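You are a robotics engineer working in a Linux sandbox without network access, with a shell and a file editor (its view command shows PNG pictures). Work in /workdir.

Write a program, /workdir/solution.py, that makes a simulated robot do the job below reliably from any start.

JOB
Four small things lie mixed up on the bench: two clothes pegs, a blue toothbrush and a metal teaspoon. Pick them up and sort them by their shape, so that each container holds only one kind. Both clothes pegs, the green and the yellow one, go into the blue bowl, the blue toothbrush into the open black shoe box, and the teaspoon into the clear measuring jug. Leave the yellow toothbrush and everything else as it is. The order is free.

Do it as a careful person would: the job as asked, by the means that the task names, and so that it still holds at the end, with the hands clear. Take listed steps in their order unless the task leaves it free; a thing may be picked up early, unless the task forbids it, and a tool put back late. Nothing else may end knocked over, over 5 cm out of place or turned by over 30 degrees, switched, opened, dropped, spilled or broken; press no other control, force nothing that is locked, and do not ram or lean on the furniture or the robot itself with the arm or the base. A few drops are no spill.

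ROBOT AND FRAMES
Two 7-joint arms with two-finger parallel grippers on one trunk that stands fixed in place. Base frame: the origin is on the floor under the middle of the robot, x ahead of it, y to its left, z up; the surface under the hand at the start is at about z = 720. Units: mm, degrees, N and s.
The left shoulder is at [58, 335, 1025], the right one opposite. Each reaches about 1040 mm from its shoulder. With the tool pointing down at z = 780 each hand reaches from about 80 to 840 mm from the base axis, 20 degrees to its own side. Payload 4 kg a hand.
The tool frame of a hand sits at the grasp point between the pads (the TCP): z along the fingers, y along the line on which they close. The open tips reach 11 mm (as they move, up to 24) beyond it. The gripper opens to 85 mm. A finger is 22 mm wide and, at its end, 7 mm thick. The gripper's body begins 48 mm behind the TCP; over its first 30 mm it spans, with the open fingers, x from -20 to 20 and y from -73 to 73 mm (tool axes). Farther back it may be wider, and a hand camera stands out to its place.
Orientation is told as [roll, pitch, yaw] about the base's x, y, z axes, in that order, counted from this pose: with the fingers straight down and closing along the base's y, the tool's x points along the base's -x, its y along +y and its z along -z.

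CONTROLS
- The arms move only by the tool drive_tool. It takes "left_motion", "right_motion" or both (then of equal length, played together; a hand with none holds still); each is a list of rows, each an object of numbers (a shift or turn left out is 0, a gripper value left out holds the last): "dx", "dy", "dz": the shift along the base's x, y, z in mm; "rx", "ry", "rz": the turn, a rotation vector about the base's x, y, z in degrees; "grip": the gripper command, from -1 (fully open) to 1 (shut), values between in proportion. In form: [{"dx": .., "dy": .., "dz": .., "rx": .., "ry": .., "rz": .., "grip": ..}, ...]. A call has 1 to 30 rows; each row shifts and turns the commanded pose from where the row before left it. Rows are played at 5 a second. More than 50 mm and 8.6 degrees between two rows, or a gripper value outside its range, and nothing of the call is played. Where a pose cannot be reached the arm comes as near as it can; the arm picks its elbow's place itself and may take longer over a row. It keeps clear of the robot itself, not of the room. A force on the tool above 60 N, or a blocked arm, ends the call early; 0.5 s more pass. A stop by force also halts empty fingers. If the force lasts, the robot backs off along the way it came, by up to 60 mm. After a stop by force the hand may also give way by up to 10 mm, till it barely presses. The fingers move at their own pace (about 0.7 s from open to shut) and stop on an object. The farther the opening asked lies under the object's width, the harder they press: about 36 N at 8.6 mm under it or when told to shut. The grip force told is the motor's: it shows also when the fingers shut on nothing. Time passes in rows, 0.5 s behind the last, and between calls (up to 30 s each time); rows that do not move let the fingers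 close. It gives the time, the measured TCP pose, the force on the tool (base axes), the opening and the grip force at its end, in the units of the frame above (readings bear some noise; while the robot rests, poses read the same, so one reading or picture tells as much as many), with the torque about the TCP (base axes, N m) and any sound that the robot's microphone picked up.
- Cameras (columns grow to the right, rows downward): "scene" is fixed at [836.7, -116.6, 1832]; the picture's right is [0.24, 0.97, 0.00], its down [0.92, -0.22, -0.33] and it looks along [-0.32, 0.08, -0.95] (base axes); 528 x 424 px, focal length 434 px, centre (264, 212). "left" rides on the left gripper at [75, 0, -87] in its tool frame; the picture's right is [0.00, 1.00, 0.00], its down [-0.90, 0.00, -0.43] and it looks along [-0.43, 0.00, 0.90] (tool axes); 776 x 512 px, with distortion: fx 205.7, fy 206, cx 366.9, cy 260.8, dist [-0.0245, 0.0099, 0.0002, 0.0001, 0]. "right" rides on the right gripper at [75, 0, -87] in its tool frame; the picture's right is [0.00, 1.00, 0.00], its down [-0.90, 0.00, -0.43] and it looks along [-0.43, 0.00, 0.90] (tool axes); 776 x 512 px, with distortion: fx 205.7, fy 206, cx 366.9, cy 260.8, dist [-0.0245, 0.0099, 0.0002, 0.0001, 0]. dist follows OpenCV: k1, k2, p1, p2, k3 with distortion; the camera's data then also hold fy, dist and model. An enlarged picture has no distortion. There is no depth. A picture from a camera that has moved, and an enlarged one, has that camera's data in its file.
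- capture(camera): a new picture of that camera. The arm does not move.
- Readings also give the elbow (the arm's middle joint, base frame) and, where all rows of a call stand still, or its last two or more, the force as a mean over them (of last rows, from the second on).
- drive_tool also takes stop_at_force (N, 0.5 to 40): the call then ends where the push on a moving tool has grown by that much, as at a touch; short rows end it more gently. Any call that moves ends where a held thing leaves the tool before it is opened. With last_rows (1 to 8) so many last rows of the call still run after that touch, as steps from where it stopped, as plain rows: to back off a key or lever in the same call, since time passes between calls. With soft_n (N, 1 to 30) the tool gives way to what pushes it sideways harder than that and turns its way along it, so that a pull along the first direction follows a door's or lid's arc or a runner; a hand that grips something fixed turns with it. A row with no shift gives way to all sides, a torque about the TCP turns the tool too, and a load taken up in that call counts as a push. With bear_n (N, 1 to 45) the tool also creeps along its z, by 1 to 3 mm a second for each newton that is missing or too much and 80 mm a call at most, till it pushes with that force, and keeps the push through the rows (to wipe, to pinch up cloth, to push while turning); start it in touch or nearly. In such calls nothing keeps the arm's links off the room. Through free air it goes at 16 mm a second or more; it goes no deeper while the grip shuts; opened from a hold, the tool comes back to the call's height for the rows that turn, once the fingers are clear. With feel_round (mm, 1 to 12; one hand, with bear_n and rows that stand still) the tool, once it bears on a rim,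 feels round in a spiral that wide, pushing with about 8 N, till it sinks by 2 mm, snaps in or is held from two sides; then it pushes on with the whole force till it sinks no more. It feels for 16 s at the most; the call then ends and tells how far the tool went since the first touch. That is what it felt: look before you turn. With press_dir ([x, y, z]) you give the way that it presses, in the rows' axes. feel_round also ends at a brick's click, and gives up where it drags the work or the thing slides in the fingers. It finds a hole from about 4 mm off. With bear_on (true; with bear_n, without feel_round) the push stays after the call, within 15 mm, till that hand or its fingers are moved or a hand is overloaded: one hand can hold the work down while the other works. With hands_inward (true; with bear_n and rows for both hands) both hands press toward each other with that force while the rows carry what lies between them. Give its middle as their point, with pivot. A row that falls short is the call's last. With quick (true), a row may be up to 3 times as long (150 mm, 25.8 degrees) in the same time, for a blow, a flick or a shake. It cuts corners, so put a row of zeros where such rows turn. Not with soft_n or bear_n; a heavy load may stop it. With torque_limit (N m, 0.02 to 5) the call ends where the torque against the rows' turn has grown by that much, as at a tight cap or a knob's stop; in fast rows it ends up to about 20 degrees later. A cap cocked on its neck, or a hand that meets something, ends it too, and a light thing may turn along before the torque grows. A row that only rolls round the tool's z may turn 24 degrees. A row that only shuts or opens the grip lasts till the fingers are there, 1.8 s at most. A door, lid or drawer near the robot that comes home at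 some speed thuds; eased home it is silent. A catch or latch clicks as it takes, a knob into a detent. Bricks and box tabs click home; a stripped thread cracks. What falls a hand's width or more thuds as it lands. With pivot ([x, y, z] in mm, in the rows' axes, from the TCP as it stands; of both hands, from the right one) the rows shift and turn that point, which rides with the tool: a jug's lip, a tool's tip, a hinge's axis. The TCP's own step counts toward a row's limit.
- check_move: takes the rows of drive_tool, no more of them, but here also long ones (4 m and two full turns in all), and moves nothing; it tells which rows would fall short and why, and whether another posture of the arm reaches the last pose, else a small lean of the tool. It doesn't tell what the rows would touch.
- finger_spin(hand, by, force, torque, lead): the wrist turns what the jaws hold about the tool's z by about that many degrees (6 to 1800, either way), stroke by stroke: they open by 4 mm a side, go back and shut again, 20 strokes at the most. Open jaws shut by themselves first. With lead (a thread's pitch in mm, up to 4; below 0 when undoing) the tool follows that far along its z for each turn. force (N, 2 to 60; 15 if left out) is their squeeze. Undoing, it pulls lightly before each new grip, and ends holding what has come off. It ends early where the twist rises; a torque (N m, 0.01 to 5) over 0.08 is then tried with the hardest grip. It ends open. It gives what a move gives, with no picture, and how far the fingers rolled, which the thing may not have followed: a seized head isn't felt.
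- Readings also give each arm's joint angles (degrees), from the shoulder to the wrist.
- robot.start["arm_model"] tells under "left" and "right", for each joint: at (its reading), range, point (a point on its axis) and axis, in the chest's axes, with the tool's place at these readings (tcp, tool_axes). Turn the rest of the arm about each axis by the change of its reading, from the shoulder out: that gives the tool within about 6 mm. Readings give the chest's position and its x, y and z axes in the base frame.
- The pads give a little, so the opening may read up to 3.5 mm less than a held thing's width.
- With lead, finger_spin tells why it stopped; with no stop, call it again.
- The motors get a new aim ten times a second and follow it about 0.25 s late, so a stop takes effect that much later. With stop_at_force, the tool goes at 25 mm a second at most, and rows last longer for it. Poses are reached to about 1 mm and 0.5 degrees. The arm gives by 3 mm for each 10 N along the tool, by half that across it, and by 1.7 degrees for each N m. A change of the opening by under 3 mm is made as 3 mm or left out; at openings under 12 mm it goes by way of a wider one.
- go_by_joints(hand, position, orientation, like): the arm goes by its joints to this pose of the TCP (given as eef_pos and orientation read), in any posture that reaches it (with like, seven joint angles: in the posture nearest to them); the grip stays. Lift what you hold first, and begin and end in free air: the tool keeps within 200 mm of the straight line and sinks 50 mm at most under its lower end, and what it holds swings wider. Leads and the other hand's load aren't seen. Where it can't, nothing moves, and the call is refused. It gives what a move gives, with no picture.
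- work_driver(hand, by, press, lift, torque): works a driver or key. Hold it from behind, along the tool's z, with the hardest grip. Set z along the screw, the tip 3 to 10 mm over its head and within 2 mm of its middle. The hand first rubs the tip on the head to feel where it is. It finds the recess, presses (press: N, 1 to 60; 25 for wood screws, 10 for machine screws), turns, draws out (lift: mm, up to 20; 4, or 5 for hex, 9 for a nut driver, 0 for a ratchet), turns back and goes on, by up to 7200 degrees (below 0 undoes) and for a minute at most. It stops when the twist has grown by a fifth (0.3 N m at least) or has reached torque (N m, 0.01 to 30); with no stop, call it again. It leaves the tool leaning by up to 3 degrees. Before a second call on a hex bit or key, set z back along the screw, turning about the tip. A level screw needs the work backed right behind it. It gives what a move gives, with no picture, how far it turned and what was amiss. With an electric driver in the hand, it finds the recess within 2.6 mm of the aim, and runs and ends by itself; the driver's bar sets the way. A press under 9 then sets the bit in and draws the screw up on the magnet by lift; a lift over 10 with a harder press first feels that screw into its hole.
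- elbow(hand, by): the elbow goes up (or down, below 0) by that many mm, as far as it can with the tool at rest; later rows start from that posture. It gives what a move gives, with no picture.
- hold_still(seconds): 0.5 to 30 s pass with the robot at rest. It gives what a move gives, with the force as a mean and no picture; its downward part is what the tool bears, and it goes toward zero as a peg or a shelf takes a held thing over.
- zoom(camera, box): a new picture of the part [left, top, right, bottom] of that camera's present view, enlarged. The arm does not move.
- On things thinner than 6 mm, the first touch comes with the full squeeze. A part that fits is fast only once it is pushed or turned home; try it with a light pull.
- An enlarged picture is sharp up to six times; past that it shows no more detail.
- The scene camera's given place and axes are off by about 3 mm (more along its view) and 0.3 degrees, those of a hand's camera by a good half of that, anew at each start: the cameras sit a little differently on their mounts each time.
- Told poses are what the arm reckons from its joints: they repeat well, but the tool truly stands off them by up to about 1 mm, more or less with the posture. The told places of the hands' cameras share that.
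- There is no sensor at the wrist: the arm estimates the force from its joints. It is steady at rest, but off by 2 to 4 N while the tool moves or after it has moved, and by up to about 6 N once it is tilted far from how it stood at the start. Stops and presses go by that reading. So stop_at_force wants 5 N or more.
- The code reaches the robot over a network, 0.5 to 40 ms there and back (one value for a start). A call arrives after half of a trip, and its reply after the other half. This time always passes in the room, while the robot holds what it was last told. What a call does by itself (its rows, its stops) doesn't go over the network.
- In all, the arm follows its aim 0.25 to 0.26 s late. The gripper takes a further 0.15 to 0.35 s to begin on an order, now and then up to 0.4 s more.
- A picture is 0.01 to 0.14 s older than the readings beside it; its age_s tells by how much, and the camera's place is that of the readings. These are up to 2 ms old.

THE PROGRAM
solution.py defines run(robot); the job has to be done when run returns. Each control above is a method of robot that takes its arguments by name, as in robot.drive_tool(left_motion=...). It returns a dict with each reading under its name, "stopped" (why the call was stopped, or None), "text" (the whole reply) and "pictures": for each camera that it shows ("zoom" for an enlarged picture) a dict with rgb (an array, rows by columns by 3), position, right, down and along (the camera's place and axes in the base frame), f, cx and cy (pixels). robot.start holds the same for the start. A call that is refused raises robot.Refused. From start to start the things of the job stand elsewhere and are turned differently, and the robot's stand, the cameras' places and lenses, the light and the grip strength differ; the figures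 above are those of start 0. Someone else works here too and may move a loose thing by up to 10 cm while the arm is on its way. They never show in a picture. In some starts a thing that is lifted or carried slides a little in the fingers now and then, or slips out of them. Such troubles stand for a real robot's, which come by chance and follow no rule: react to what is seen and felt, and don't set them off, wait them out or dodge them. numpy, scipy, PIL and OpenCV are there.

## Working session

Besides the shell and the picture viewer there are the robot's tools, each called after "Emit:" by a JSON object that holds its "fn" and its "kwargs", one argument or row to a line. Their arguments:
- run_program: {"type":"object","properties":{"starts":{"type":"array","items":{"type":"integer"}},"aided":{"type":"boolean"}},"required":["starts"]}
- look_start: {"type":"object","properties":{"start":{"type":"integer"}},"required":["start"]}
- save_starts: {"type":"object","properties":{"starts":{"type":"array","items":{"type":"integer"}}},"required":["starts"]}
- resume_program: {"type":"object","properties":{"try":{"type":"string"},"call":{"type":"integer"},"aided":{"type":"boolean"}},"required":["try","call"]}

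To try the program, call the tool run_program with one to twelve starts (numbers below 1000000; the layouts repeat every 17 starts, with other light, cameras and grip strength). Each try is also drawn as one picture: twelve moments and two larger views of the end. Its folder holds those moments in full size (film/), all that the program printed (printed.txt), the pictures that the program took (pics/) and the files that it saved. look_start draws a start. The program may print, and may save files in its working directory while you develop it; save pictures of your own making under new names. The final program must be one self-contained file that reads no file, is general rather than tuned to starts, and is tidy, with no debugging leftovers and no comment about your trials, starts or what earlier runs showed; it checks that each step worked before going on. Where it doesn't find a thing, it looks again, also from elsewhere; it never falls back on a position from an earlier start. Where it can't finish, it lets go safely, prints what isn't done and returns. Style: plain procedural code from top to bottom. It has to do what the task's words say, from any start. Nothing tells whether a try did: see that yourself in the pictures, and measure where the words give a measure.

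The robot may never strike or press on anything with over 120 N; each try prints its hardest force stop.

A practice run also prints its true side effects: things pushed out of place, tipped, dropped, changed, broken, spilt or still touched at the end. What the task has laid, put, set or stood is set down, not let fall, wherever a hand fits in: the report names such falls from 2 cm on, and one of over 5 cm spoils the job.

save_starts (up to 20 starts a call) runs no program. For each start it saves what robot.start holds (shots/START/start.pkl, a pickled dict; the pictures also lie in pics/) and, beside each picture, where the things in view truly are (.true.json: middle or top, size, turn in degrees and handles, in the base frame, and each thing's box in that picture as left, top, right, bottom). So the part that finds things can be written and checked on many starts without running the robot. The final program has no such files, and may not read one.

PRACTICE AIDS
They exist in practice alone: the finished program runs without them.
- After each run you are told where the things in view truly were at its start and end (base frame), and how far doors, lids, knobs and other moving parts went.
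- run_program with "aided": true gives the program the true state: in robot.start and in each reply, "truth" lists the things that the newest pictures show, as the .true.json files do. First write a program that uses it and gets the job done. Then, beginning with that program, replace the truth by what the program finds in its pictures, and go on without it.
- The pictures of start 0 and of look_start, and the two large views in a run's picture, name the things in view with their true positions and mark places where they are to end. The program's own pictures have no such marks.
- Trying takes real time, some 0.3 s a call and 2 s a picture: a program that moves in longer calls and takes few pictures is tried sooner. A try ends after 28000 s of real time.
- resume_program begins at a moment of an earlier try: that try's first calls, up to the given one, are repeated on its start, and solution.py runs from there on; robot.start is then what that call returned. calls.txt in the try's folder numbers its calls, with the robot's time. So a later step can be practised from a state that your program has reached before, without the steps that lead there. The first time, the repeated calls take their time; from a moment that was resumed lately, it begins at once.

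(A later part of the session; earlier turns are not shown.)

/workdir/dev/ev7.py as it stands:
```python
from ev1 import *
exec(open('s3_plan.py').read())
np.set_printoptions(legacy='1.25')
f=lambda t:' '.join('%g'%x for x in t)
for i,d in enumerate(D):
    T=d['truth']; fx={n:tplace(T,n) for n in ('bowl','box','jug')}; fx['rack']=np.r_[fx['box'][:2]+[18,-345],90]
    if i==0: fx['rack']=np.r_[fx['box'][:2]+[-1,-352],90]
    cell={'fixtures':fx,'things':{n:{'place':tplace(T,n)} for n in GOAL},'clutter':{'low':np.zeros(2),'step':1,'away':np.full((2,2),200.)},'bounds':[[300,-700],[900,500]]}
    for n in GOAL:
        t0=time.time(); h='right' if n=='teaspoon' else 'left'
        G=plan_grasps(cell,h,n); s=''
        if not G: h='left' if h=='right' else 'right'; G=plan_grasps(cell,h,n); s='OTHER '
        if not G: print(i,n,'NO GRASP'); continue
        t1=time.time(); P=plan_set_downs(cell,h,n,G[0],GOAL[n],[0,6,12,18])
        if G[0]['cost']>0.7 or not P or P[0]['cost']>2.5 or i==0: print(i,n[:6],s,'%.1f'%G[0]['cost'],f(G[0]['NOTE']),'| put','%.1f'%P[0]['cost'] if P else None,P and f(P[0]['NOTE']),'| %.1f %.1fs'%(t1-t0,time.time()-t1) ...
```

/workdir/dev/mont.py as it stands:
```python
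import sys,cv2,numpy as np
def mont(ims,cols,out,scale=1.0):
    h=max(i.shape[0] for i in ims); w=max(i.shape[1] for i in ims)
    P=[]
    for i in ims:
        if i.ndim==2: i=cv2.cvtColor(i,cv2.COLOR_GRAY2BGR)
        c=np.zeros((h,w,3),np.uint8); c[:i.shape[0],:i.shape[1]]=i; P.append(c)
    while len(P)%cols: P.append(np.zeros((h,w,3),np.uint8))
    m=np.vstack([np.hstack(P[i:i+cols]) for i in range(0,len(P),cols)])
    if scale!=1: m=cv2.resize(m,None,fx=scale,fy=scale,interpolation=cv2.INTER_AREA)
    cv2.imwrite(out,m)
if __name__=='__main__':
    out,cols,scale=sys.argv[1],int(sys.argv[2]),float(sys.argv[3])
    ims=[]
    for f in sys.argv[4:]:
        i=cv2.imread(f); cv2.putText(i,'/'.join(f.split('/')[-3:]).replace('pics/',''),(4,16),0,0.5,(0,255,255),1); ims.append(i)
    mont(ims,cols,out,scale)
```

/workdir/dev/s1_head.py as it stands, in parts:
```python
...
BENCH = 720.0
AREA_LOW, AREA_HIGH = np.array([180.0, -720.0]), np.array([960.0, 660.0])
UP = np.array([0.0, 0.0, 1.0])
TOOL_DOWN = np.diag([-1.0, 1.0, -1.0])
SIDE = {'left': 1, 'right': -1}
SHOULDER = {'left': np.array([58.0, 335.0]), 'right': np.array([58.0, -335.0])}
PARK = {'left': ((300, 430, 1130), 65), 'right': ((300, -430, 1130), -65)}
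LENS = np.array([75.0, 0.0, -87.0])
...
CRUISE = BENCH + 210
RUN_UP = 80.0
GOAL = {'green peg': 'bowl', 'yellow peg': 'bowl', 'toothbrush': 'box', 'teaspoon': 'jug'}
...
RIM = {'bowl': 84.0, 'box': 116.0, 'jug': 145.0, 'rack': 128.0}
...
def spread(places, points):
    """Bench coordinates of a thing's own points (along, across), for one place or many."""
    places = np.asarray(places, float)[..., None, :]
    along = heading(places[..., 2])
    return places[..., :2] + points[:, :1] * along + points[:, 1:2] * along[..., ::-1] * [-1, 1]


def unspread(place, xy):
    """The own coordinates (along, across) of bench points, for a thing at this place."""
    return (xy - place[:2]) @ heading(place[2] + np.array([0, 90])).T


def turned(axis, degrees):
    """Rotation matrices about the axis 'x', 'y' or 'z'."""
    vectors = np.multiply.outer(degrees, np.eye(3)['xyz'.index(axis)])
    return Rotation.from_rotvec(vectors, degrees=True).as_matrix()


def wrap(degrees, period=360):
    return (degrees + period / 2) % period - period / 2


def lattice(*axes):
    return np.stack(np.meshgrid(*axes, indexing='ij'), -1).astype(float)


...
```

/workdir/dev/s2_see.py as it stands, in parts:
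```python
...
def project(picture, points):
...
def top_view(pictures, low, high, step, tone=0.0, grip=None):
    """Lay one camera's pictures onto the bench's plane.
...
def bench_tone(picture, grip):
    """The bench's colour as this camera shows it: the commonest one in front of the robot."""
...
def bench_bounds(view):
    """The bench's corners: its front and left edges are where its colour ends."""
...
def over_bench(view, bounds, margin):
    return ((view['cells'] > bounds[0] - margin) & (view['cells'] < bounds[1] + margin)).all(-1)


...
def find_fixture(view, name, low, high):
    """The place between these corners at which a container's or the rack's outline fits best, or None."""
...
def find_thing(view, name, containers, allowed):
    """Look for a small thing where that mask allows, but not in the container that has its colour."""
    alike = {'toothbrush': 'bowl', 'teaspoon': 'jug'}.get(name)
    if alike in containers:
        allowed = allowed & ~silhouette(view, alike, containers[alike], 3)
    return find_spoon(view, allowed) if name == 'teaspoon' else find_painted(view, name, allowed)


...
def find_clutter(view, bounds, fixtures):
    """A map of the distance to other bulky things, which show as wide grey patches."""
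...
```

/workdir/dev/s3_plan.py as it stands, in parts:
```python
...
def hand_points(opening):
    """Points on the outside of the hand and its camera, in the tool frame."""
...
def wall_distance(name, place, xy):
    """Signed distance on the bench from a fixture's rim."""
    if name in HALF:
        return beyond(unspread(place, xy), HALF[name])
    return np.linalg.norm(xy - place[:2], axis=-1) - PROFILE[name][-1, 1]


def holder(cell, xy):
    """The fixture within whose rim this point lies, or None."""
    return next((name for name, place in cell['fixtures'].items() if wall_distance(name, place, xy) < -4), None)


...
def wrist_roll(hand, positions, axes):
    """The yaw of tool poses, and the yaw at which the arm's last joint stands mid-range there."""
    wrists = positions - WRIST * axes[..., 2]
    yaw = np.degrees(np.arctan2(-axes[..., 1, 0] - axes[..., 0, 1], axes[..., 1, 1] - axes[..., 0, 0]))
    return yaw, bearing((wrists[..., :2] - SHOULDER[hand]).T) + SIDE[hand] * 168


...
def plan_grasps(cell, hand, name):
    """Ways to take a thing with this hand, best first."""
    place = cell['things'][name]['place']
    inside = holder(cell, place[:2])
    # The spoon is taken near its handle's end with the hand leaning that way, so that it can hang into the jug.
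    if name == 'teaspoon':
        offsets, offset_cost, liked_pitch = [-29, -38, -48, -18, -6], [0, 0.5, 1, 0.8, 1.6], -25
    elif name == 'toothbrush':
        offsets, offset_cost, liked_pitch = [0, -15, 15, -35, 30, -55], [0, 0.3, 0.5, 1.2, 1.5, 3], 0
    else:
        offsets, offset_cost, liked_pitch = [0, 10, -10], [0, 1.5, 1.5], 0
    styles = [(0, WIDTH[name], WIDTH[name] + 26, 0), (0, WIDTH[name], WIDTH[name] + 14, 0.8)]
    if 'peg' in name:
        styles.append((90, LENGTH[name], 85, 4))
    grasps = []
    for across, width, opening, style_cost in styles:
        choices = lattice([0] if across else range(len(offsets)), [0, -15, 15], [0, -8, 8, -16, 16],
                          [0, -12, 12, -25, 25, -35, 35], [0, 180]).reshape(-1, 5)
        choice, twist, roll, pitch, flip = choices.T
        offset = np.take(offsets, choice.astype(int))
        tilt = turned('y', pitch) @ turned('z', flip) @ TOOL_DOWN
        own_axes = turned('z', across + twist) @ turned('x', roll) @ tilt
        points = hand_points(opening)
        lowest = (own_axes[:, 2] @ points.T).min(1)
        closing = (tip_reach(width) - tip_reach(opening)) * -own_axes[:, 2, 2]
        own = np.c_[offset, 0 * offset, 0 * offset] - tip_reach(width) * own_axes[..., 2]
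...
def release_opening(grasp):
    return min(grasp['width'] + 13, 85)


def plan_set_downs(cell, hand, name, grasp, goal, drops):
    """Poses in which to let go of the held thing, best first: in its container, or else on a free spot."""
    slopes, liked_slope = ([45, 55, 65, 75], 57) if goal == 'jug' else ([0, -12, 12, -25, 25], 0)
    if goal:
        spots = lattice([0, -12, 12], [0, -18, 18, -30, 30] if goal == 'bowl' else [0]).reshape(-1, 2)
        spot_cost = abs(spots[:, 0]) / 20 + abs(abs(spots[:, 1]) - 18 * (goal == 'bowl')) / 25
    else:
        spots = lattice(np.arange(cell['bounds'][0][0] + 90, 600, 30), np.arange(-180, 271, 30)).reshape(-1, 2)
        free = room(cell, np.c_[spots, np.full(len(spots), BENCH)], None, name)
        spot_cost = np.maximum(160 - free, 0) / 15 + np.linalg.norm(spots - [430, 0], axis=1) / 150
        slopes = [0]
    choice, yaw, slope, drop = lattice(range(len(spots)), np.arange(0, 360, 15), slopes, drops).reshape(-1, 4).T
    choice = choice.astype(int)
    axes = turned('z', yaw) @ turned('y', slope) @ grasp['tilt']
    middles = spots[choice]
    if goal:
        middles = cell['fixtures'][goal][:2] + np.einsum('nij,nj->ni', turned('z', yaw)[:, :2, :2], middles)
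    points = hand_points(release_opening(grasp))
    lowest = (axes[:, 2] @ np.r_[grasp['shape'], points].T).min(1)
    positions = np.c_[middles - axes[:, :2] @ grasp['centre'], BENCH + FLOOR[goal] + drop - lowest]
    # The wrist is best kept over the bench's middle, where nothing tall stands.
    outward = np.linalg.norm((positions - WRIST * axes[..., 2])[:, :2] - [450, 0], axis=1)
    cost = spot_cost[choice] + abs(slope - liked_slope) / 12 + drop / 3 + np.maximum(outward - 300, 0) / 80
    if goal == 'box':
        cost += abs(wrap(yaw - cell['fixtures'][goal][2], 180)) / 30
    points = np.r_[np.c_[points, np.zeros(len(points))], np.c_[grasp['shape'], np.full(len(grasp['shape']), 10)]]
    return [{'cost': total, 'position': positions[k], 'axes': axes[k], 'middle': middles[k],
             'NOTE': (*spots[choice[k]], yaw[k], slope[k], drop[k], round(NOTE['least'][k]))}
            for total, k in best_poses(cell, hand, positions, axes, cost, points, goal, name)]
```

```bash
cd /workdir/dev && python3 - <<'E'
s=open('s3_plan.py').read()
s=s.replace("[-29, -38, -48, -18, -6], [0, 0.5, 1, 0.8, 1.6], -25","[-35, -42, -27, -17, -6], [0, 0.3, 0.6, 1.4, 2.2], -40")
s=s.replace("[0, -12, 12, -25, 25, -35, 35]","[0, -12, 12, -22, 22, -32, 32, -40, 40]")
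s=s.replace("""    slopes, liked_slope = ([45, 55, 65, 75], 57) if goal == 'jug' else ([0, -12, 12, -25, 25], 0)
    if goal:
        spots = lattice([0, -12, 12], [0, -18, 18, -30, 30] if goal == 'bowl' else [0]).reshape(-1, 2)
        spot_cost = abs(spots[:, 0]) / 20 + abs(abs(spots[:, 1]) - 18 * (goal == 'bowl')) / 25
""","""    slopes, liked_slope = ([52, 58, 64, 70], 58) if goal == 'jug' else ([0, -12, 12, -22, 22], 0)
    if goal == 'jug':
        spots = lattice([-4, -10, -16, -22], [0]).reshape(-1, 2)
        spot_cost = np.zeros(len(spots))
    elif goal:
        spots = lattice([0, -10, 10], [0, -16, 16, -30, 30]).reshape(-1, 2)
        spot_cost = abs(spots[:, 0]) / 20 + abs(abs(spots[:, 1]) - 16 * (goal == 'bowl')) / 25
""")
s=s.replace("min(grasp['width'] + 13, 85)","min(grasp['width'] + 10, 85)")
open('s3_plan.py','w').write(s)
E
cat > s4_move.py <<'E'


# ---------------------------------------------------------------- moving

def pose(cell, hand):
    turn = Rotation.from_euler('xyz', cell['now'][hand + '_orientation'], degrees=True)
    return np.array(cell['now'][hand + '_eef_pos'], float), turn.as_matrix() @ TOOL_DOWN


def opening_of(cell, hand):
    return cell['now'][hand + '_gripper_width']


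def waypoint(hand, position, axes, last_joint=0.0):
    """A pose as (x, y, z, yaw, tilt about x, tilt about y), with the yaw counted within the last joint's range."""
    yaw, middle = wrist_roll(hand, position, axes)
    middle -= SIDE[hand] * last_joint
    tilt = Rotation.from_matrix(axes @ TOOL_DOWN @ turned('z', -yaw)).as_rotvec(degrees=True)
    return np.r_[position, middle + wrap(yaw - middle), tilt[:2]]


def here(cell, hand):
    return waypoint(hand, *pose(cell, hand), cell['now'][hand + '_joint angles'][6])


def axes_along(way):
    tilts = Rotation.from_rotvec(np.c_[way[:, 4:], np.zeros(len(way))], degrees=True).as_matrix()
    return tilts @ turned('z', way[:, 3]) @ TOOL_DOWN


def rows_through(corners, shift=40.0, turn=8.0):
    """Rows that lead straight from each waypoint to the next, in steps of at most this size."""
    way = [corners[0]]
    for end in corners[1:]:
        leg = end - way[-1]
        count = np.ceil(max(np.linalg.norm(leg[:3]) / shift, np.linalg.norm(leg[3:]) / turn, 0.1))
        way += list(np.linspace(way[-1], end, int(count) + 1)[1:])
    way = np.array(way)
    axes = axes_along(way)
    turns = Rotation.from_matrix(axes[1:] @ axes[:-1].transpose(0, 2, 1)).as_rotvec(degrees=True)
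    return [dict(zip(('dx', 'dy', 'dz', 'rx', 'ry', 'rz'), row)) for row in np.c_[np.diff(way[:, :3], axis=0), turns].tolist()]


def drive(cell, hand, rows, **options):
    """Play rows; tells whether they ran to their end."""
    for first in range(0, len(rows), 30):
        cell['now'] = cell['robot'].drive_tool(**{hand + '_motion': rows[first:first + 30]}, **options)
        if cell['now']['stopped']:
            note(hand, 'stopped:', cell['now']['stopped'], cell['now'][hand + '_eef_pos'], cell['now'][hand + '_contact_force'])
            return False
    return True


def set_opening(cell, hand, opening):
    drive(cell, hand, [{'grip': 1 - opening / 42.5}])


def shift_hand(cell, hand, shift, step=40.0, **options):
    start = here(cell, hand)
    return drive(cell, hand, rows_through([start, start + np.r_[shift, 0, 0, 0]], step), **options)


def feel_to(cell, hand, position, axes):
    """Go slowly and straight to a pose, but stop at a touch; tells whether the hand got there."""
    start, end = here(cell, hand), waypoint(hand, position, axes)
    end[3] = start[3] + wrap(end[3] - start[3])
    drive(cell, hand, rows_through([start, end], 10), stop_at_force=9)
    return np.linalg.norm(pose(cell, hand)[0] - position) < 4


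def route(cell, hand, position, axes):
    """Waypoints up and across to over a pose, so high that the hand and its load clear every rim."""
    start, end = here(cell, hand), waypoint(hand, position, axes)
    points = np.r_[hand_points(30), cell['load'].get(hand, np.zeros((0, 3)))]
    lowest = (axes_along(np.linspace(start, end, 12))[:, 2] @ points.T).min()
    corners = np.array([start, start, end])
    corners[1:, 2] = np.maximum(corners[1:, 2], max(CRUISE, BENCH + max(RIM.values()) + 25 - lowest))
    return corners


def travel(cell, hand, position, axes):
    """Take the hand to over a pose; tells whether it got there."""
    corners = route(cell, hand, position, axes)
    if not drive(cell, hand, rows_through(corners)):
        return False
    now, now_axes = pose(cell, hand)
    note(hand, 'travel', corners[-1].round(), 'off', (now - corners[-1, :3]).round(1), 'J', cell['now'][hand + '_joint angles'], 'w', opening_of(cell, hand))
    return np.linalg.norm(now - corners[-1, :3]) < 10 and Rotation.from_matrix(now_axes @ axes.T).magnitude() < 0.1


def first_reachable(cell, hand, plans):
    """The first of these plans whose pose the arm can truly get to, or None."""
    for plan in plans:
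        corners = route(cell, hand, plan['position'], plan['axes'])
        rows = rows_through([*corners, waypoint(hand, plan['position'], plan['axes'])], 120, 22)
        answer = cell['robot'].check_move(**{hand + '_motion': rows[:30]})['text']
        if 'fall short' not in answer:
            return plan
        note(hand, 'out of reach', plan['NOTE'], answer[:200])
    return None


def park(cell, hand):
    """Put the hand aside, clear of the bench and of the scene camera's view."""
    position, axes = np.array(PARK[hand][0], float), turned('z', PARK[hand][1]) @ TOOL_DOWN
    for _ in range(2):
        if np.linalg.norm(pose(cell, hand)[0] - position) > 15:
            travel(cell, hand, position, axes)


def use(cell, hand):
    park(cell, 'left' if hand == 'right' else 'right')
E
cat > s5_job.py <<'E'


# ---------------------------------------------------------------- looking

def is_sorted(cell, name):
    return name in cell['things'] and holder(cell, cell['things'][name]['place'][:2]) == GOAL[name]


def sight(cell, view, name):
    """Look for a thing in a view: on the bench, within the arms' reach, and not where it was sought in vain."""
    distances = [np.linalg.norm(view['cells'] - shoulder, axis=-1) for shoulder in SHOULDER.values()]
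    allowed = over_bench(view, cell['bounds'], 20) & (np.minimum(*distances) < 800) & (view['cells'][..., 0] < 830)
    if view['from'] == 'scene':
        for spot in cell['in vain'][name]:
            allowed &= np.linalg.norm(view['cells'] - spot, axis=-1) > 60
    return find_thing(view, name, cell['fixtures'], allowed)


def survey(cell):
    """With both hands parked, find the fixtures and the things in the scene camera's view."""
    for hand in SIDE:
        park(cell, hand)
    rows, columns = cell['robot'].start['pictures']['scene']['rgb'].shape[:2]
    boxes = [[left, top, left + columns // 2, top + rows // 2] for left in (0, columns // 2) for top in (0, rows // 2)]
    pictures = [cell['robot'].zoom(camera='scene', box=box)['pictures']['zoom'] for box in boxes]
    view = {**top_view(pictures, AREA_LOW, AREA_HIGH, 1.5, cell['tone']['scene']), 'from': 'scene'}
    cell['bounds'] = bench_bounds(view)
    for name in RIM:
        place = find_fixture(view, name, *cell['bounds'])
        known = cell['fixtures'].get(name)
        if place is not None and (known is None or np.linalg.norm(place[:2] - known[:2]) > 15):
            cell['fixtures'][name] = place
    cell['clutter'] = find_clutter(view, cell['bounds'], cell['fixtures'])
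    for name in GOAL:
        thing = sight(cell, view, name)
        if thing:
            cell['things'][name] = thing
        elif not is_sorted(cell, name):
            cell['things'].pop(name, None)
    note('survey', {k: v.round() for k, v in cell['fixtures'].items()}, {k: (v['place'].round(), round(v['fit'], 2)) for k, v in cell['things'].items()})


def hover(cell, hand, xy, yaws=np.arange(0.0, 360, 15)):
    """Hold the hand's camera over a point, at the one of these yaws that is easiest for the arm."""
    axes = turned('z', yaws) @ TOOL_DOWN
    outward = xy - 0.85 * LENS[0] * axes[:, :2, 0] - SHOULDER[hand]
    wanted = np.linalg.norm(outward, axis=1)
    distance = np.clip(wanted, 220, 670)
    positions = np.c_[SHOULDER[hand] + outward * (distance / wanted)[:, None], np.full(len(yaws), CRUISE)]
    yaw, middle = wrist_roll(hand, positions, axes)
    roll = wrap(yaw - middle)
    cost = (abs(wanted - distance) / 10 + abs(middle + roll - here(cell, hand)[3]) / 90 + np.maximum(abs(roll) - 120, 0) / 20
            + np.maximum(np.linalg.norm(positions[:, :2] - [450, 0], axis=1) - 400, 0) / 20)
    use(cell, hand)
    return travel(cell, hand, positions[np.argmin(cost)], axes[np.argmin(cost)])


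def shoot(cell, hand, xy):
    """An enlarged picture around a point and the whole picture, from the hand's camera."""
    axes = pose(cell, hand)[1]
    whole = cell['robot'].capture(camera=hand)['pictures'][hand]
    square = spread(np.r_[xy, here(cell, hand)[3]], lattice([-115, 115], [-115, 115]).reshape(-1, 2))
    pixels = np.clip(project(whole, np.c_[square, np.full(4, BENCH)]), 0, whole['rgb'].shape[1::-1])
    box = np.r_[pixels.min(0), pixels.max(0)].astype(int)
    pictures = [whole]
    if min(box[2:] - box[:2]) > 40:
        pictures.insert(0, cell['robot'].zoom(camera=hand, box=box.tolist())['pictures']['zoom'])
    return [{**picture, 'position': picture['position'] + axes @ cell['mount'].get(hand, np.zeros(3))} for picture in pictures]


def hand_view(cell, hand, pictures, xy, radius, step):
    grip = pose(cell, hand)[1], opening_of(cell, hand)
    return {**top_view(pictures, xy - radius, xy + radius, step, cell['tone'][hand], grip), 'from': hand}


def refit(cell, hand, pictures, name):
    """Correct a container's place from a hand's pictures; tells whether they show it."""
    xy = cell['fixtures'][name][:2]
    view = hand_view(cell, hand, pictures[-1:], pictures[-1]['position'][:2], 560, 2.5)
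    place = find_fixture(view, name, xy - 130, xy + 130)
    note('refit', name, cell['fixtures'][name].round(1), None if place is None else place.round(1), NOTE[name][0][:2])
    if place is not None:
        cell['fixtures'][name] = place
    return place is not None


def look_around(cell, hand, xy, name):
    """From where the hand is, note what lies around a point. Gives the named thing if it is seen."""
    pictures = shoot(cell, hand, xy)
    for other in set(GOAL.values()) & set(cell['fixtures']):
        if wall_distance(other, cell['fixtures'][other], xy) < 100:
            refit(cell, hand, pictures, other)
    view = hand_view(cell, hand, pictures, xy, 210, 1.0)
    seen = {other: sight(cell, view, other) for other in GOAL}
    note('around', xy.round(), {k: (v['place'].round(1), round(v['fit'], 2)) for k, v in seen.items() if v})
    cell['things'].update({other: thing for other, thing in seen.items() if thing and (thing['whole'] or other == name)})
    return seen[name]


def inspect(cell, hand, name):
    """Find a thing's exact place from above; tells whether it was seen whole."""
    for _ in range(3):
        xy = cell['things'][name]['place'][:2]
        hover(cell, hand, xy)
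        thing = look_around(cell, hand, xy, name)
        if thing is None:
            cell['in vain'][name].append(xy)
            del cell['things'][name]
            return False
        if thing['whole'] and np.linalg.norm(thing['place'][:2] - xy) < 45:
            break
    if hand not in cell['mount'] and thing['whole']:
        calibrate(cell, hand, name)
    return True


def calibrate(cell, hand, name):
    """Seen from two opposite yaws, a thing seems to shift by twice the error of the camera's place."""
    first, first_axes = cell['things'][name]['place'], pose(cell, hand)[1]
    hover(cell, hand, first[:2], here(cell, hand)[3:4] + 180)
    thing = look_around(cell, hand, first[:2], name)
    if thing and thing['whole'] and np.linalg.norm(thing['place'][:2] - first[:2]) < 16:
        error = np.r_[first[:2] - thing['place'][:2], 0] / 2
        cell['mount'][hand] = -error @ first_axes
        note('mount', hand, cell['mount'][hand].round(1))
        look_around(cell, hand, first[:2], name)


def nearer_hand(xy):
    return 'left' if xy[1] > 0 else 'right'


def check_container(cell, hand, name):
    """Look into a thing's container; tells whether it lies there."""
    xy = cell['fixtures'][GOAL[name]][:2]
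    hover(cell, hand, xy)
    cell['things'].pop(name, None)
    look_around(cell, hand, xy, name)
    if name == 'teaspoon':
        cell['things'][name] = {'place': cell['fixtures']['jug'], 'whole': True, 'fit': 1}
    return is_sorted(cell, name)


def search(cell, name):
    """Look for a thing that the scene camera does not show: in its container, then all over the bench."""
    if GOAL[name] in cell['fixtures'] and check_container(cell, nearer_hand(cell['fixtures'][GOAL[name]]), name):
        return
    front = cell['bounds'][0][0]
    for xy in np.array([(90, -420), (90, -210), (310, -250), (310, -40), (90, 0), (90, 210), (310, 170), (310, 380), (90, 420)]) + [front, 0]:
        if name in cell['things']:
            return
        hover(cell, nearer_hand(xy), xy)
        look_around(cell, nearer_hand(xy), xy, name)


# ---------------------------------------------------------------- the job

def holding(cell, hand, grasp):
    return max(2.5, grasp['width'] - 14) < opening_of(cell, hand) < grasp['width'] + 6


def let_go(cell, hand, opening):
    set_opening(cell, hand, opening)
    cell['load'].pop(hand, None)
    shift_hand(cell, hand, UP * max(CRUISE - pose(cell, hand)[0][2], 0), 25)


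def choose_hand(cell, name):
    """The hand with the better grasp, and with the thing's container in reach."""
    costs = {}
    for hand in SIDE:
        grasps = plan_grasps(cell, hand, name)
        span = np.linalg.norm(cell['fixtures'][GOAL[name]][:2] - SHOULDER[hand])
        costs[hand] = (grasps[0]['cost'] if grasps else 50) + span / 200 + 20 * cell['failed'].count((name, hand))
    note('hands', name, costs)
    return min(costs, key=costs.get)


def pick(cell, hand, name):
    """Take a thing up. Gives the grasp, or None with the hand empty and clear."""
    grasp = first_reachable(cell, hand, plan_grasps(cell, hand, name))
    if grasp is None:
        cell['failed'].append((name, hand))
        return None
    note('grasp', name, hand, round(grasp['cost'], 1), grasp['NOTE'])
    place, axes = cell['things'][name]['place'], grasp['axes']
    set_opening(cell, hand, grasp['opening'])
    approach = grasp['position'] - RUN_UP * axes[:, 2]
    if not (travel(cell, hand, approach, axes) and feel_to(cell, hand, approach, axes)):
        let_go(cell, hand, grasp['opening'])
        return None

    # It may have been moved meanwhile, so look once more from close by.
    thing = sight(cell, hand_view(cell, hand, shoot(cell, hand, place[:2]), place[:2], 170, 0.8), name)
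    note('close', place.round(1), thing and (thing['place'].round(1), round(thing['fit'], 2)))
    unmoved = (thing and np.all(abs(unspread(place, thing['place'][:2])) < [12, 5])
               and abs(wrap(thing['place'][2] - place[2], 180)) < 8)
    if not unmoved and not cell['doubted'] == name:
        cell['doubted'] = name
        let_go(cell, hand, grasp['opening'])
        return None
    cell['doubted'] = None

    # Feel for the surface, then stand just clear of it.
    if not feel_to(cell, hand, grasp['position'] + 5 * UP, axes):
        let_go(cell, hand, grasp['opening'])
        return None
    shift_hand(cell, hand, -(grasp['rise'] + 9) * UP, 2, stop_at_force=7)
    note('touch', pose(cell, hand)[0] - grasp['position'], grasp['rise'])
    shift_hand(cell, hand, grasp['rise'] * UP)
    set_opening(cell, hand, 0)
    note('shut', pose(cell, hand)[0] - grasp['position'], opening_of(cell, hand), cell['now'][hand + '_contact_force'])
    if not holding(cell, hand, grasp):
        let_go(cell, hand, grasp['opening'])
        return None
    cell['load'][hand] = grasp['shape']
    del cell['things'][name]
    return grasp


def aim(cell, hand, name, grasp):
    """Carry a thing over its container and find that anew; tells whether it is seen."""
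    goal = GOAL[name]
    for _ in range(3):
        xy = cell['fixtures'][goal][:2]
        hover(cell, hand, xy)
        if not holding(cell, hand, grasp):
            return False
        pictures = shoot(cell, hand, xy)
        if not refit(cell, hand, pictures, goal):
            return False
        if np.linalg.norm(cell['fixtures'][goal][:2] - xy) < 25:
            return True
    return False


def set_down(cell, hand, name, grasp, goal, drops):
    """Lower the held thing and let go of it; tells whether that was done."""
    plan = first_reachable(cell, hand, plan_set_downs(cell, hand, name, grasp, goal, drops))
    if plan is None:
        return False
    note('set down', name, goal, round(plan['cost'], 1), plan['NOTE'])
    if not travel(cell, hand, plan['position'], plan['axes']) or not holding(cell, hand, grasp):
        return False
    feel_to(cell, hand, plan['position'] + UP, plan['axes'])
    note('lowered', pose(cell, hand)[0] - plan['position'], opening_of(cell, hand), cell['now'][hand + '_contact_force'])
    if np.linalg.norm(pose(cell, hand)[0] - plan['position']) > 16:
        return False
    let_go(cell, hand, release_opening(grasp))
    cell['things'][name] = {'place': np.r_[plan['middle'], 0], 'whole': False, 'fit': 0}
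    return True


def deliver(cell, name):
    """One go at bringing a thing into its container, or at least to a better spot to take it from."""
    hand = choose_hand(cell, name)
    grasp = inspect(cell, hand, name) and not is_sorted(cell, name) and pick(cell, hand, name)
    if not grasp:
        return
    drops = [0, 5, 10, 15]
    for _ in range(2):
        if holding(cell, hand, grasp) and aim(cell, hand, name, grasp) and set_down(cell, hand, name, grasp, GOAL[name], drops):
            check_container(cell, hand, name)
            return
    for _ in range(2):
        if holding(cell, hand, grasp) and set_down(cell, hand, name, grasp, None, [0]):
            return
    let_go(cell, hand, 30)
    survey(cell)


def run(robot):
    cell = {'robot': robot, 'now': robot.start, 'fixtures': {}, 'things': {}, 'mount': {}, 'load': {},
            'in vain': {name: [] for name in GOAL}, 'failed': [], 'doubted': None, 'tone': {}}
    DEBUG['cell'] = cell
    for camera, picture in robot.start['pictures'].items():
        grip = (pose(cell, camera)[1], opening_of(cell, camera)) if camera in SIDE else None
        cell['tone'][camera] = bench_tone(picture, grip)
    survey(cell)
    goes = dict.fromkeys(GOAL, 0)
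    while True:
        left = [name for name in GOAL if not is_sorted(cell, name) and goes[name] < 5]
        if not left:
            survey(cell)
            left = [name for name in GOAL if not is_sorted(cell, name) and goes[name] < 5]
        if not left:
            break
        name = left[0]
        goes[name] += 1
        if name not in cell['things']:
            survey(cell)
        if name not in cell['things']:
            search(cell, name)
        if name in cell['things'] and not is_sorted(cell, name):
            deliver(cell, name)
    for name in GOAL:
        if not is_sorted(cell, name):
            print(f'Not done: the {name} is not in the {GOAL[name]}.')
E
cat > dbg.py <<'E'

NOTE = {}
DEBUG = {}
np.set_printoptions(suppress=True, legacy='1.25', linewidth=200)
def note(*a):
    print('%5.1f' % DEBUG['cell']['now']['t'], *a)
E
cat > build.sh <<'E'
cd /workdir/dev && cat s1_head.py dbg.py s2_see.py s3_plan.py s4_move.py s5_job.py > ../solution.py && python3 -m py_compile ../solution.py
E
sh build.sh; python3 ev7.py | grep -E 'teasp|^0|NO|None'
```

```text
0 green   0.0 0 43 0 0 0 0 0 8.8 65 | put 1.3 0 0 225 0 0 15 | 1.4 0.4s
0 yellow  0.0 0 43 0 0 0 0 0 8.8 28 | put 1.3 0 0 225 0 0 15 | 1.1 0.4s
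0 toothb  0.0 0 40 0 0 0 0 180 8.8 67 | put 2.1 0 0 285 -22 0 21 | 1.1 0.3s
0 teaspo  1.1 0 35 -27 0 0 -32 180 5.4 25 | put 8.1 -16 0 15 58 18 11 | 1.2 1.6s
1 teaspo  1.6 0 35 -27 0 0 -32 0 5.4 15 | put 8.1 -16 0 105 58 18 11 | 1.1 1.8s
2 teaspo  1.1 0 35 -35 0 0 -40 0 4.4 15 | put 4.8 -22 0 75 64 0 9 | 1.0 0.7s
3 teaspo  1.8 0 35 -27 0 0 -22 180 5.4 115 | put None [] | 1.1 1.5s
4 teaspo  13.7 0 35 -6 -15 8 40 0 6.7 8 | put None [] | 2.2 1.5s
5 teaspo  2.5 0 35 -27 0 0 -12 180 5.3 17 | put None [] | 1.0 1.4s
6 teaspo  0.8 0 35 -27 0 0 -40 0 5.5 16 | put 5.8 -22 0 150 64 0 7 | 1.0 1.2s
7 teaspo  0.6 0 35 -27 0 0 -40 0 5.5 135 | put 5.8 -22 0 90 64 0 7 | 1.0 1.1s
8 teaspo  3.3 0 35 -27 0 0 0 180 7.6 19 | put None [] | 1.1 1.4s
9 teaspo  3.9 0 35 -35 0 0 12 0 6.4 15 | put None [] | 1.1 1.3s
10 teaspo  0.6 0 35 -27 0 0 -40 0 5.5 57 | put 6.2 -22 0 90 64 0 7 | 1.1 1.1s
11 teaspo  1.1 0 35 -27 0 0 -32 180 5.4 37 | put 8.1 -16 0 75 58 18 11 | 1.0 1.3s
12 teaspo  0.6 0 35 -27 0 0 -40 0 5.5 29 | put 6.9 -22 0 90 64 0 7 | 1.0 1.1s
13 teaspo  0.6 0 35 -27 0 0 -40 0 5.5 27 | put 5.9 -22 0 90 64 0 7 | 1.0 1.0s
14 teaspo  0.6 0 35 -27 0 0 -40 0 5.5 27 | put 7.5 -22 0 75 64 0 7 | 1.1 1.1s
15 teaspo  0.6 0 35 -27 0 0 -40 0 5.5 68 | put 6.9 -22 0 90 64 0 7 | 1.0 1.1s
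16 teaspo  1.6 0 35 -27 0 0 -32 180 5.4 14 | put 8.1 -16 0 45 58 18 11 | 1.1 1.6s
```

Emit:
{"fn": "run_program", "kwargs": {
  "starts": [0]
}}

```text
start 0: the program ran to its end; ended at 290 s after 151 calls; force stops 0; side effects: none; picture: runs/008_start0/film.png
truly, at the start (base frame, mm): clothes peg middle [429.0, 240.0, 725.0], turned 67.0 degrees; rinsing bowl middle [644.0, 263.0, 762.0], turned 7.0 degrees; clothes peg middle [530.0, 142.0, 725.0], turned -169.0 degrees; spare toothbrush middle [438.0, 49.0, 728.0], turned -74.0 degrees; shoe box middle [735.0, -29.0, 778.0], turned 98.0 degrees; teaspoon middle [521.0, 8.0, 727.0], turned 85.0 degrees; measuring jug middle [438.0, -316.0, 792.0], turned -70.0 degrees; peg arm middle [438.0, 244.0, 725.0], turned to -0.0 degrees (shut 0.0, open 13.0); peg arm middle [522.0, 147.0, 725.0], turned to -0.0 degrees (shut 0.0, open 13.0)
truly, at the end (base frame, mm): clothes peg middle [646.0, 262.0, 729.0], turned -135.0 degrees; rinsing bowl middle [644.0, 263.0, 762.0], turned 7.0 degrees; clothes peg middle [635.0, 265.0, 739.0], turned 165.0 degrees; spare toothbrush middle [732.0, -26.0, 732.0], turned -119.0 degrees; shoe box middle [735.0, -29.0, 778.0], turned 98.0 degrees; teaspoon middle [412.0, -308.0, 787.0], turned 15.0 degrees; measuring jug middle [436.0, -316.0, 792.0], turned -70.0 degrees
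truly, parts that move: peg arm turns from 0 (shut) to 13 (open) degrees: -0 at the start, -0 to -0 on the way, -0 at the end; peg arm turns from 0 (shut) to 13 (open) degrees: -0 at the start, -0 to -0 on the way, -0 at the end; peg arm turns from 0 (shut) to 13 (open) degrees: -0 at the start, -0 to -0 on the way, -0 at the end; peg arm turns from 0 (shut) to 13 (open) degrees: -0 at the start, -0 to -0 on the way, -0 at the end; peg arm turns from 0 (shut) to 13 (open) degrees: -0 at the start, -0 to -0 on the way, -0 at the end; peg arm turns from 0 (shut) to 13 (open) degrees: -0 at the start, -0 to -0 on the way, -0 at the end; peg arm turns from 0 (shut) to 13 (open) degrees: -0 at the start, -0 to -0 on the way, -0 at the end; peg arm turns from 0 (shut) to 13 (open) degrees: -0 at the start, -0 to -0 on the way, -0 at the end
), 0.49), 'yellow peg': (array([627., 276., 169.]), 0.91), 'toothbrush': (array([ 751.,   20., -119.]), 0.45), 'teaspoon': (array([ 685., -525.,  174.]), 0.39)}
232.6 hands teaspoon {'left': 53.686903443270516, 'right': 51.871645532679736}
245.8 right travel [ 653. -470.  930. -240.    0.    0.] off [ 0.9  0.7 -0.1] J [-0.6, 47.7, 29.2, 58.8, -21.6, 77.9, -34.6] w 19.2
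245.8 around [ 685. -525.] {'teaspoon': (array([ 620.9, -534.1,  179. ]), 0.37)}
247.7 right travel [ 589. -479.  930. -240.    0.    0.] off [ 0.2  0.4 -0.3] J [-0.1, 39.2, 29.3, 75.6, -19.8, 69.6, -29.0] w 19.2
247.7 around [ 621. -534.] {'teaspoon': (array([ 658. , -427.5,  183.5]), 0.41)}
249.7 right travel [ 626. -372.  930. -240.    0.    0.] off [ 0.  -0.2  0. ] J [10.4, 42.1, 28.9, 69.9, -19.4, 73.0, -42.4] w 19.2
249.7 around [ 658. -428.] {'teaspoon': (array([ 631.5, -374.1,  183.5]), 0.31)}
249.7 hands teaspoon {'left': 53.686903443270516, 'right': 71.87164553267974}
262.7 right travel [ 300. -430. 1130.  -65.    0.    0.] off [ 1.  -0.5  0.1] J [-8.0, -7.9, 12.5, 98.1, 1.7, 89.6, 135.2] w 19.2
267.1 left travel [ 485. -181.  930.  120.    0.    0.] off [-0.3  0.  -0.4] J [43.8, 58.1, -23.4, 36.6, 19.9, 87.6, 2.2] w 27.6
267.1 around [ 631. -374.] {}
272.1 left travel [ 300.  430. 1130.   65.    0.    0.] off [-0.3 -0.7  1.1] J [-28.9, -7.4, -5.0, 97.6, -0.7, 89.8, 139.2] w 27.6
272.1 survey {'bowl': array([645., 263.,   0.]), 'box': array([734., -28.,  98.]), 'jug': array([ 431., -301.,    0.]), 'rack': array([ 734., -372.,   90.])} {'green peg': (array([626., 255.,  37.]), 0.49), 'yellow peg': (array([628., 276., 169.]), 0.93), 'toothbrush': (array([752.,  20.,  61.]), 0.45), 'teaspoon': (array([ 683., -525.,  174.]), 0.4)}
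272.1 hands teaspoon {'left': 53.686903443270516, 'right': 71.87164553267974}
284.6 left travel [ 455. -205.  930.  120.    0.    0.] off [-1.1  0.3 -0.3] J [47.7, 58.7, -22.2, 34.9, 18.9, 89.1, -0.5] w 27.6
284.6 around [ 683. -525.] {}
290.2 left travel [ 300.  430. 1130.   65.    0.    0.] off [ 0.  -1.3 -0.6] J [-27.9, -7.4, -4.1, 97.9, -0.8, 89.5, 139.1] w 27.6
290.2 survey {'bowl': array([645., 263.,   0.]), 'box': array([734., -28.,  98.]), 'jug': array([ 431., -301.,    0.]), 'rack': array([ 734., -372.,   90.])} {'green peg': (array([626., 255.,  38.]), 0.49), 'yellow peg': (array([627., 276., 169.]), 0.91), 'toothbrush': (array([ 751.,   18., -119.]), 0.47), 'teaspoon': (array([ 584., -515.,  274.]), 0.37)}
Not done: the teaspoon is not in the jug.
```

```bash
cd /workdir && sed -i "s/^def note(\*a):/import re\ndef note(*a):/; s/    print('%5.1f' % DEBUG\['cell'\]\['now'\]\['t'\], \*a)/    print(re.sub(r' +', ' ', ' '.join(map(str, ('%.0f' % DEBUG['cell']['now']['t'], *a))).replace('array', '').replace(\"'\", '')))/" dev/dbg.py; grep -v travel runs/008_start0/printed.txt | sed 's/array//g; s/  */ /g' | head -60 | cut -c1-220; ls runs/008_start0/pics | tr '\n' ' ' | sed 's/[0-9a-z_]*.json//g'
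```

```text
 5.5 survey {'bowl': ([640., 266., 0.]), 'box': ([730., -27., 98.]), 'jug': ([ 430., -300., 0.]), 'rack': ([ 734., -372., 90.])} {'green peg': (([ 426., 244., -112.]), 0.98), 'yellow peg': (([524., 148., 10.]), 0.98), 't
 5.5 hands green peg {'left': 2.9290671723263713, 'right': 4.180954974643951}
 16.1 around [426. 244.] {'green peg': (([ 432.5, 238.4, -112.8]), 0.97), 'yellow peg': (([532.7, 140.4, 10.9]), 0.95)}
 22.3 around [433. 238.] {'green peg': (([ 431.2, 239.7, -112.8]), 0.97), 'yellow peg': (([531.4, 142. , 11.1]), 0.96), 'teaspoon': (([346.2, 292.7, 268. ]), 0.31)}
 22.3 mount left [-0.2 0.9 0. ]
 22.3 around [433. 238.] {'green peg': (([ 431.7, 239.2, -112.7]), 0.97), 'yellow peg': (([531.8, 141.4, 11. ]), 0.96), 'teaspoon': (([346.9, 292. , 268.5]), 0.31)}
 22.3 grasp green peg left 0.0 (0, 43.0, 0, 0.0, 0.0, 0.0, 0.0, 8.8, 62)
 32.3 close [ 431.7 239.2 -112.7] (([ 431.2, 237.7, -112.8]), 0.94)
 38.2 left stopped: stopped in row 7 (left hand): the force on the tool changed by as much as was asked; the commanded pose now lies on the row's line, as far along as the tool got [431.6, 238.7, 742.1] [-0.6, 0.9, 3.3]
 38.2 touch [-0.09109492 -0.48046691 -3.53178562] 3.345168798926079
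 40.2 shut [-0.19109492 -0.58046691 -0.63178562] 13.6 [-1.3, 0.6, 0.7]
 42.7 refit bowl [639.7 265.7 0. ] [645.2 263.2 0. ] [0.83 0.26]
 42.7 set down green peg bowl 1.3 (0.0, 0.0, 45.0, 0.0, 0.0, 15)
 57.0 lowered [ 0.6 0.2 -0.13178562] 13.6 [-1.9, 0.7, 1.1]
 61.5 refit bowl [645.2 263.2 0. ] [643.9 262.9 0. ] [0.87 0.6 ]
 61.5 around [645. 263.] {'green peg': (([645. , 262.6, 44.9]), 0.98), 'toothbrush': (([736.3, 342.1, -49. ]), 0.45)}
 61.5 hands yellow peg {'left': 2.9515979570395428, 'right': 4.185580067326391}
 66.4 refit box [730.5 -27.3 98.5] [737.5 -32. 98.9] [0.72 0.6 ]
 66.4 refit bowl [643.9 262.9 0. ] None [0.5 0.18]
 66.4 around [532. 141.] {'green peg': (([637.4, 254. , 44.6]), 0.61), 'yellow peg': (([529.8, 143.5, 11.1]), 0.97), 'teaspoon': (([522.8, 9.3, 83. ]), 0.6)}
 66.4 grasp yellow peg left 0.0 (0, 43.0, 0, 0.0, 0.0, 0.0, 180.0, 8.8, 28)
 79.6 close [529.8 143.5 11.1] (([ 529.2, 143.5, -168.7]), 0.95)
 85.7 left stopped: stopped in row 7 (left hand): the force on the tool changed by as much as was asked; the commanded pose now lies on the row's line, as far along as the tool got [530.6, 144.3, 742.3] [-0.8, 0.7, 2.4]
 85.7 touch [ 0.81240226 0.79436586 -3.33178562] 3.345168798926079
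 87.7 shut [ 0.41240226 0.79436586 -0.03178562] 13.6 [-0.9, 0.0, 0.5]
 89.8 refit bowl [643.9 262.9 0. ] [645.4 263.1 0. ] [0.83 0.4 ]
 89.8 set down yellow peg bowl 6.7 (0.0, 0.0, 0.0, -12.0, 15.0, 17)
104.8 lowered [-0.17085211 -0.2 -0.25649048] 13.6 [-1.1, 0.5, 2.6]
108.9 refit bowl [645.4 263.1 0. ] [645.2 263.3 0. ] [0.88 0.33]
108.9 around [645. 263.] {'green peg': (([644.8, 263.5, 44.6]), 0.98), 'yellow peg': (([635.2, 267.9, 165. ]), 0.98)}
108.9 hands toothbrush {'left': 3.8613768593598836, 'right': 3.7199773184792404}
119.8 around [434. 52.] {'toothbrush': (([438. , 52.9, -74.1]), 0.87), 'teaspoon': (([520.4, 9.7, 84. ]), 0.71)}
126.0 around [438. 53.] {'toothbrush': (([436.1, 49.2, -74.2]), 0.89), 'teaspoon': (([519.2, 5.8, 84.5]), 0.72)}
126.0 mount right [-1.1 -1.7 0. ]
126.0 around [438. 53.] {'toothbrush': (([437. , 50.3, -74.1]), 0.89), 'teaspoon': (([520.3, 7.8, 84.5]), 0.72)}
126.0 grasp toothbrush right 0.0 (0, 40.0, 0, 0.0, 0.0, 0.0, 0.0, 8.8, 68)
140.6 close [437. 50.3 -74.1] (([436.7, 49.9, -74.2]), 0.89)
146.5 right stopped: stopped in row 6 (right hand): the force on the tool changed by as much as was asked; the commanded pose now lies on the row's line, as far along as the tool got [437.7, 50.0, 742.5] [-0.9, 0.8, 2.4]
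146.5 touch [ 0.67828943 -0.28242666 -3.18530247] 2.9918558172268606
148.5 shut [ 0.67828943 -0.88242666 -0.68530247] 12.4 [0.0, 1.5, -0.3]
152.1 refit box [737.5 -32. 98.9] [733.7 -28.3 98.5] [0.68 0.54]
152.1 set down toothbrush box 2.3 (0.0, 0.0, 240.0, 12.0, 0.0, 19)
161.8 lowered [-2.02986267 0.02481352 1.86788669] 12.4 [0.6, 0.0, -0.5]
166.6 refit box [733.7 -28.3 98.5] [734.4 -28. 98.5] [0.66 0.55]
166.6 around [734. -28.] {'toothbrush': (([ 732.4, -24.6, -119.4]), 0.88)}
166.6 hands teaspoon {'left': 5.480062091867473, 'right': 3.0004586638883017}
172.2 around [520. 8.] {'teaspoon': (([520.4, 10. , 85. ]), 0.71)}
172.2 grasp teaspoon right 1.1 (0, 35.0, -27, 0.0, 0.0, -32.0, 180.0, 5.4, 33)
182.8 close [520.4 10. 85. ] (([520.4, 8.1, 85. ]), 0.64)
188.6 right stopped: stopped in row 6 (right hand): the force on the tool changed by as much as was asked; the commanded pose now lies on the row's line, as far along as the tool got [517.8, -30.0, 745.9] [0.4, -0.7, 2.7
188.6 touch [ 0.86594483 -0.19041078 -0.30591228] 2.2272262386605663
190.6 shut [ 0.76594483 -0.19041078 1.79408772] 8.0 [0.3, 0.4, 0.1]
194.9 refit jug [ 429.8 -300.2 0. ] [ 432.8 -301.2 0. ] [0.78 0.29]
194.9 set down teaspoon jug 8.4 (-22.0, 0.0, 15.0, 58.0, 10.0, 7)
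207.2 lowered [-0.75382482 -0.57505371 0.61699108] 8.0 [1.4, 2.3, 1.6]
211.1 refit jug [ 432.8 -301.2 0. ] [ 430.8 -301.2 0. ] [0.69 0.31]
211.1 around [ 433. -301.] {}
215.4 survey {'bowl': ([645., 263., 0.]), 'box': ([734., -28., 98.]), 'jug': ([ 431., -301., 0.]), 'rack': ([ 734., -372., 90.])} {'green peg': (([626., 255., 37.]), 0.49), 'yellow peg': (([628., 276., 169.]), 0.93), 'to
215.4 hands teaspoon {'left': 53.686903443270516, 'right': 51.871645532679736}
227.3 around [ 784. -525.] {}
 000_left.png  000_right.png  000_scene.png  004_zoom.png  005_zoom.png  006_zoom.png  007_zoom.png  010_left.png  011_zoom.png  014_left.png  015_zoom.png  016_left.png  017_zoom.png  023_left.png  024_zoom.png  032_left.png  033_zoom.png  042_left.png  043_zoom.png  046_left.png  047_zoom.png  053_left.png  054_zoom.png  062_left.png  063_zoom.png  072_left.png  073_zoom.png  077_right.png  078_zoom.png  081_right.png  082_zoom.png  083_right.png  084_zoom.png  090_right.png  091_zoom.png  098_right.png  100_zoom.png  108_right.png  109_zoom.png  112_right.png  113_zoom.png  119_right.png  120_zoom.png  127_right.png  128_zoom.png  136_right.png  137_zoom.png  139_zoom.png  140_zoom.png  141_zoom.png  142_zoom.png  145_right.png  146_zoom.png  148_zoom.png  149_zoom.png  150_zoom.png  151_zoom.png  154_right.png  155_zoom.png  157_right.png  158_zoom.png  160_right.png  161_zoom.png  165_left.png  166_zoom.png  168_zoom.png  169_zoom.png  170_zoom.png  171_zoom.png  174_left.png  176_zoom.png  177_zoom.png  178_zoom.png  179_zoom.png 
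```

View /workdir/runs/008_start0/film.png

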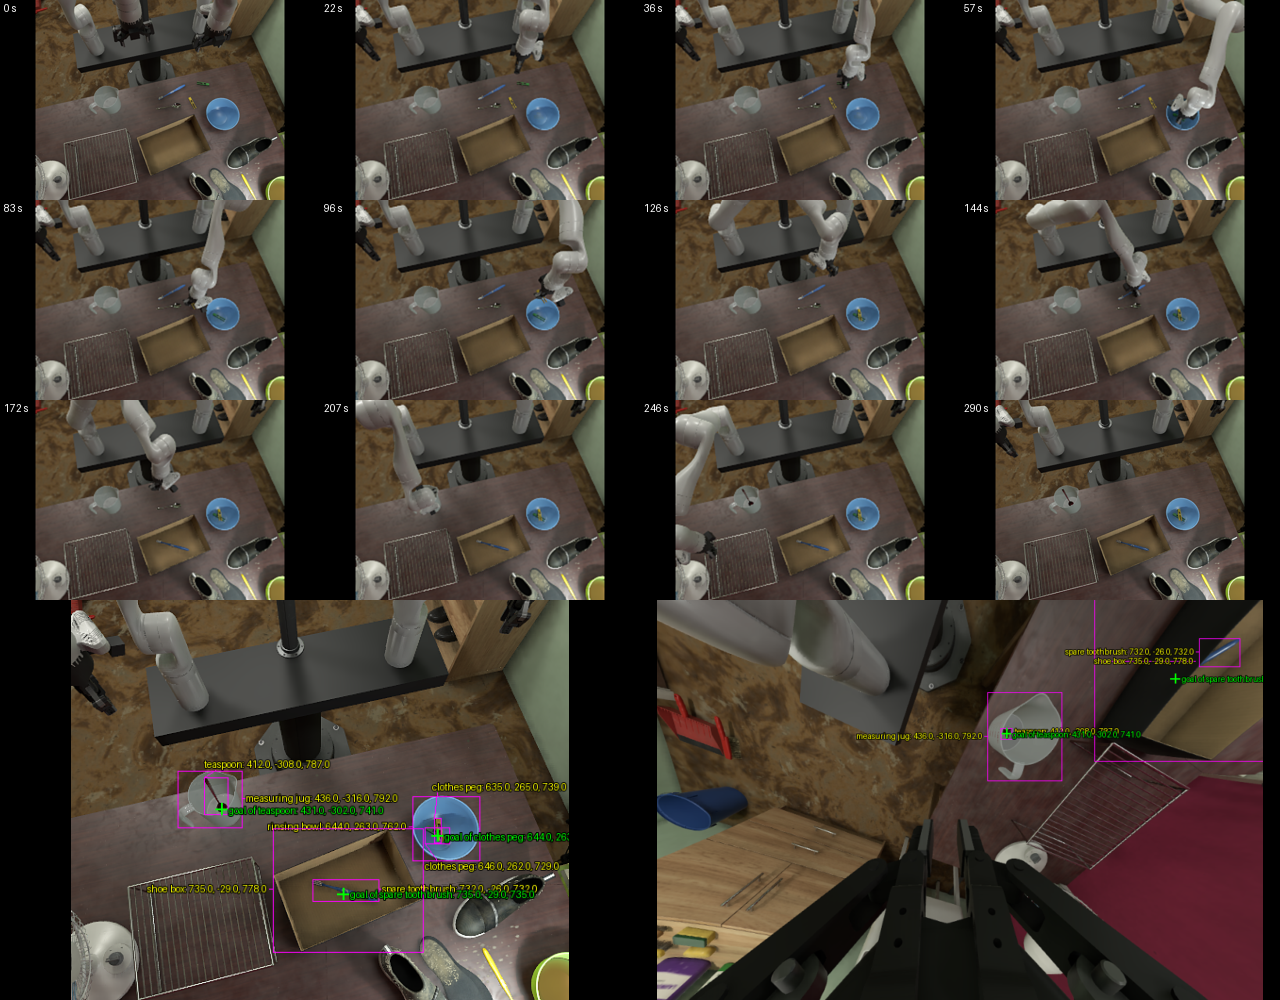

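```bash
cd /workdir && P=runs/008_start0/pics; python3 dev/mont.py dev/a.png 3 0.62 $P/128_zoom.png $P/137_zoom.png $P/139_zoom.png $P/120_zoom.png $P/073_zoom.png $P/109_zoom.png
```

```text
(no output)
```

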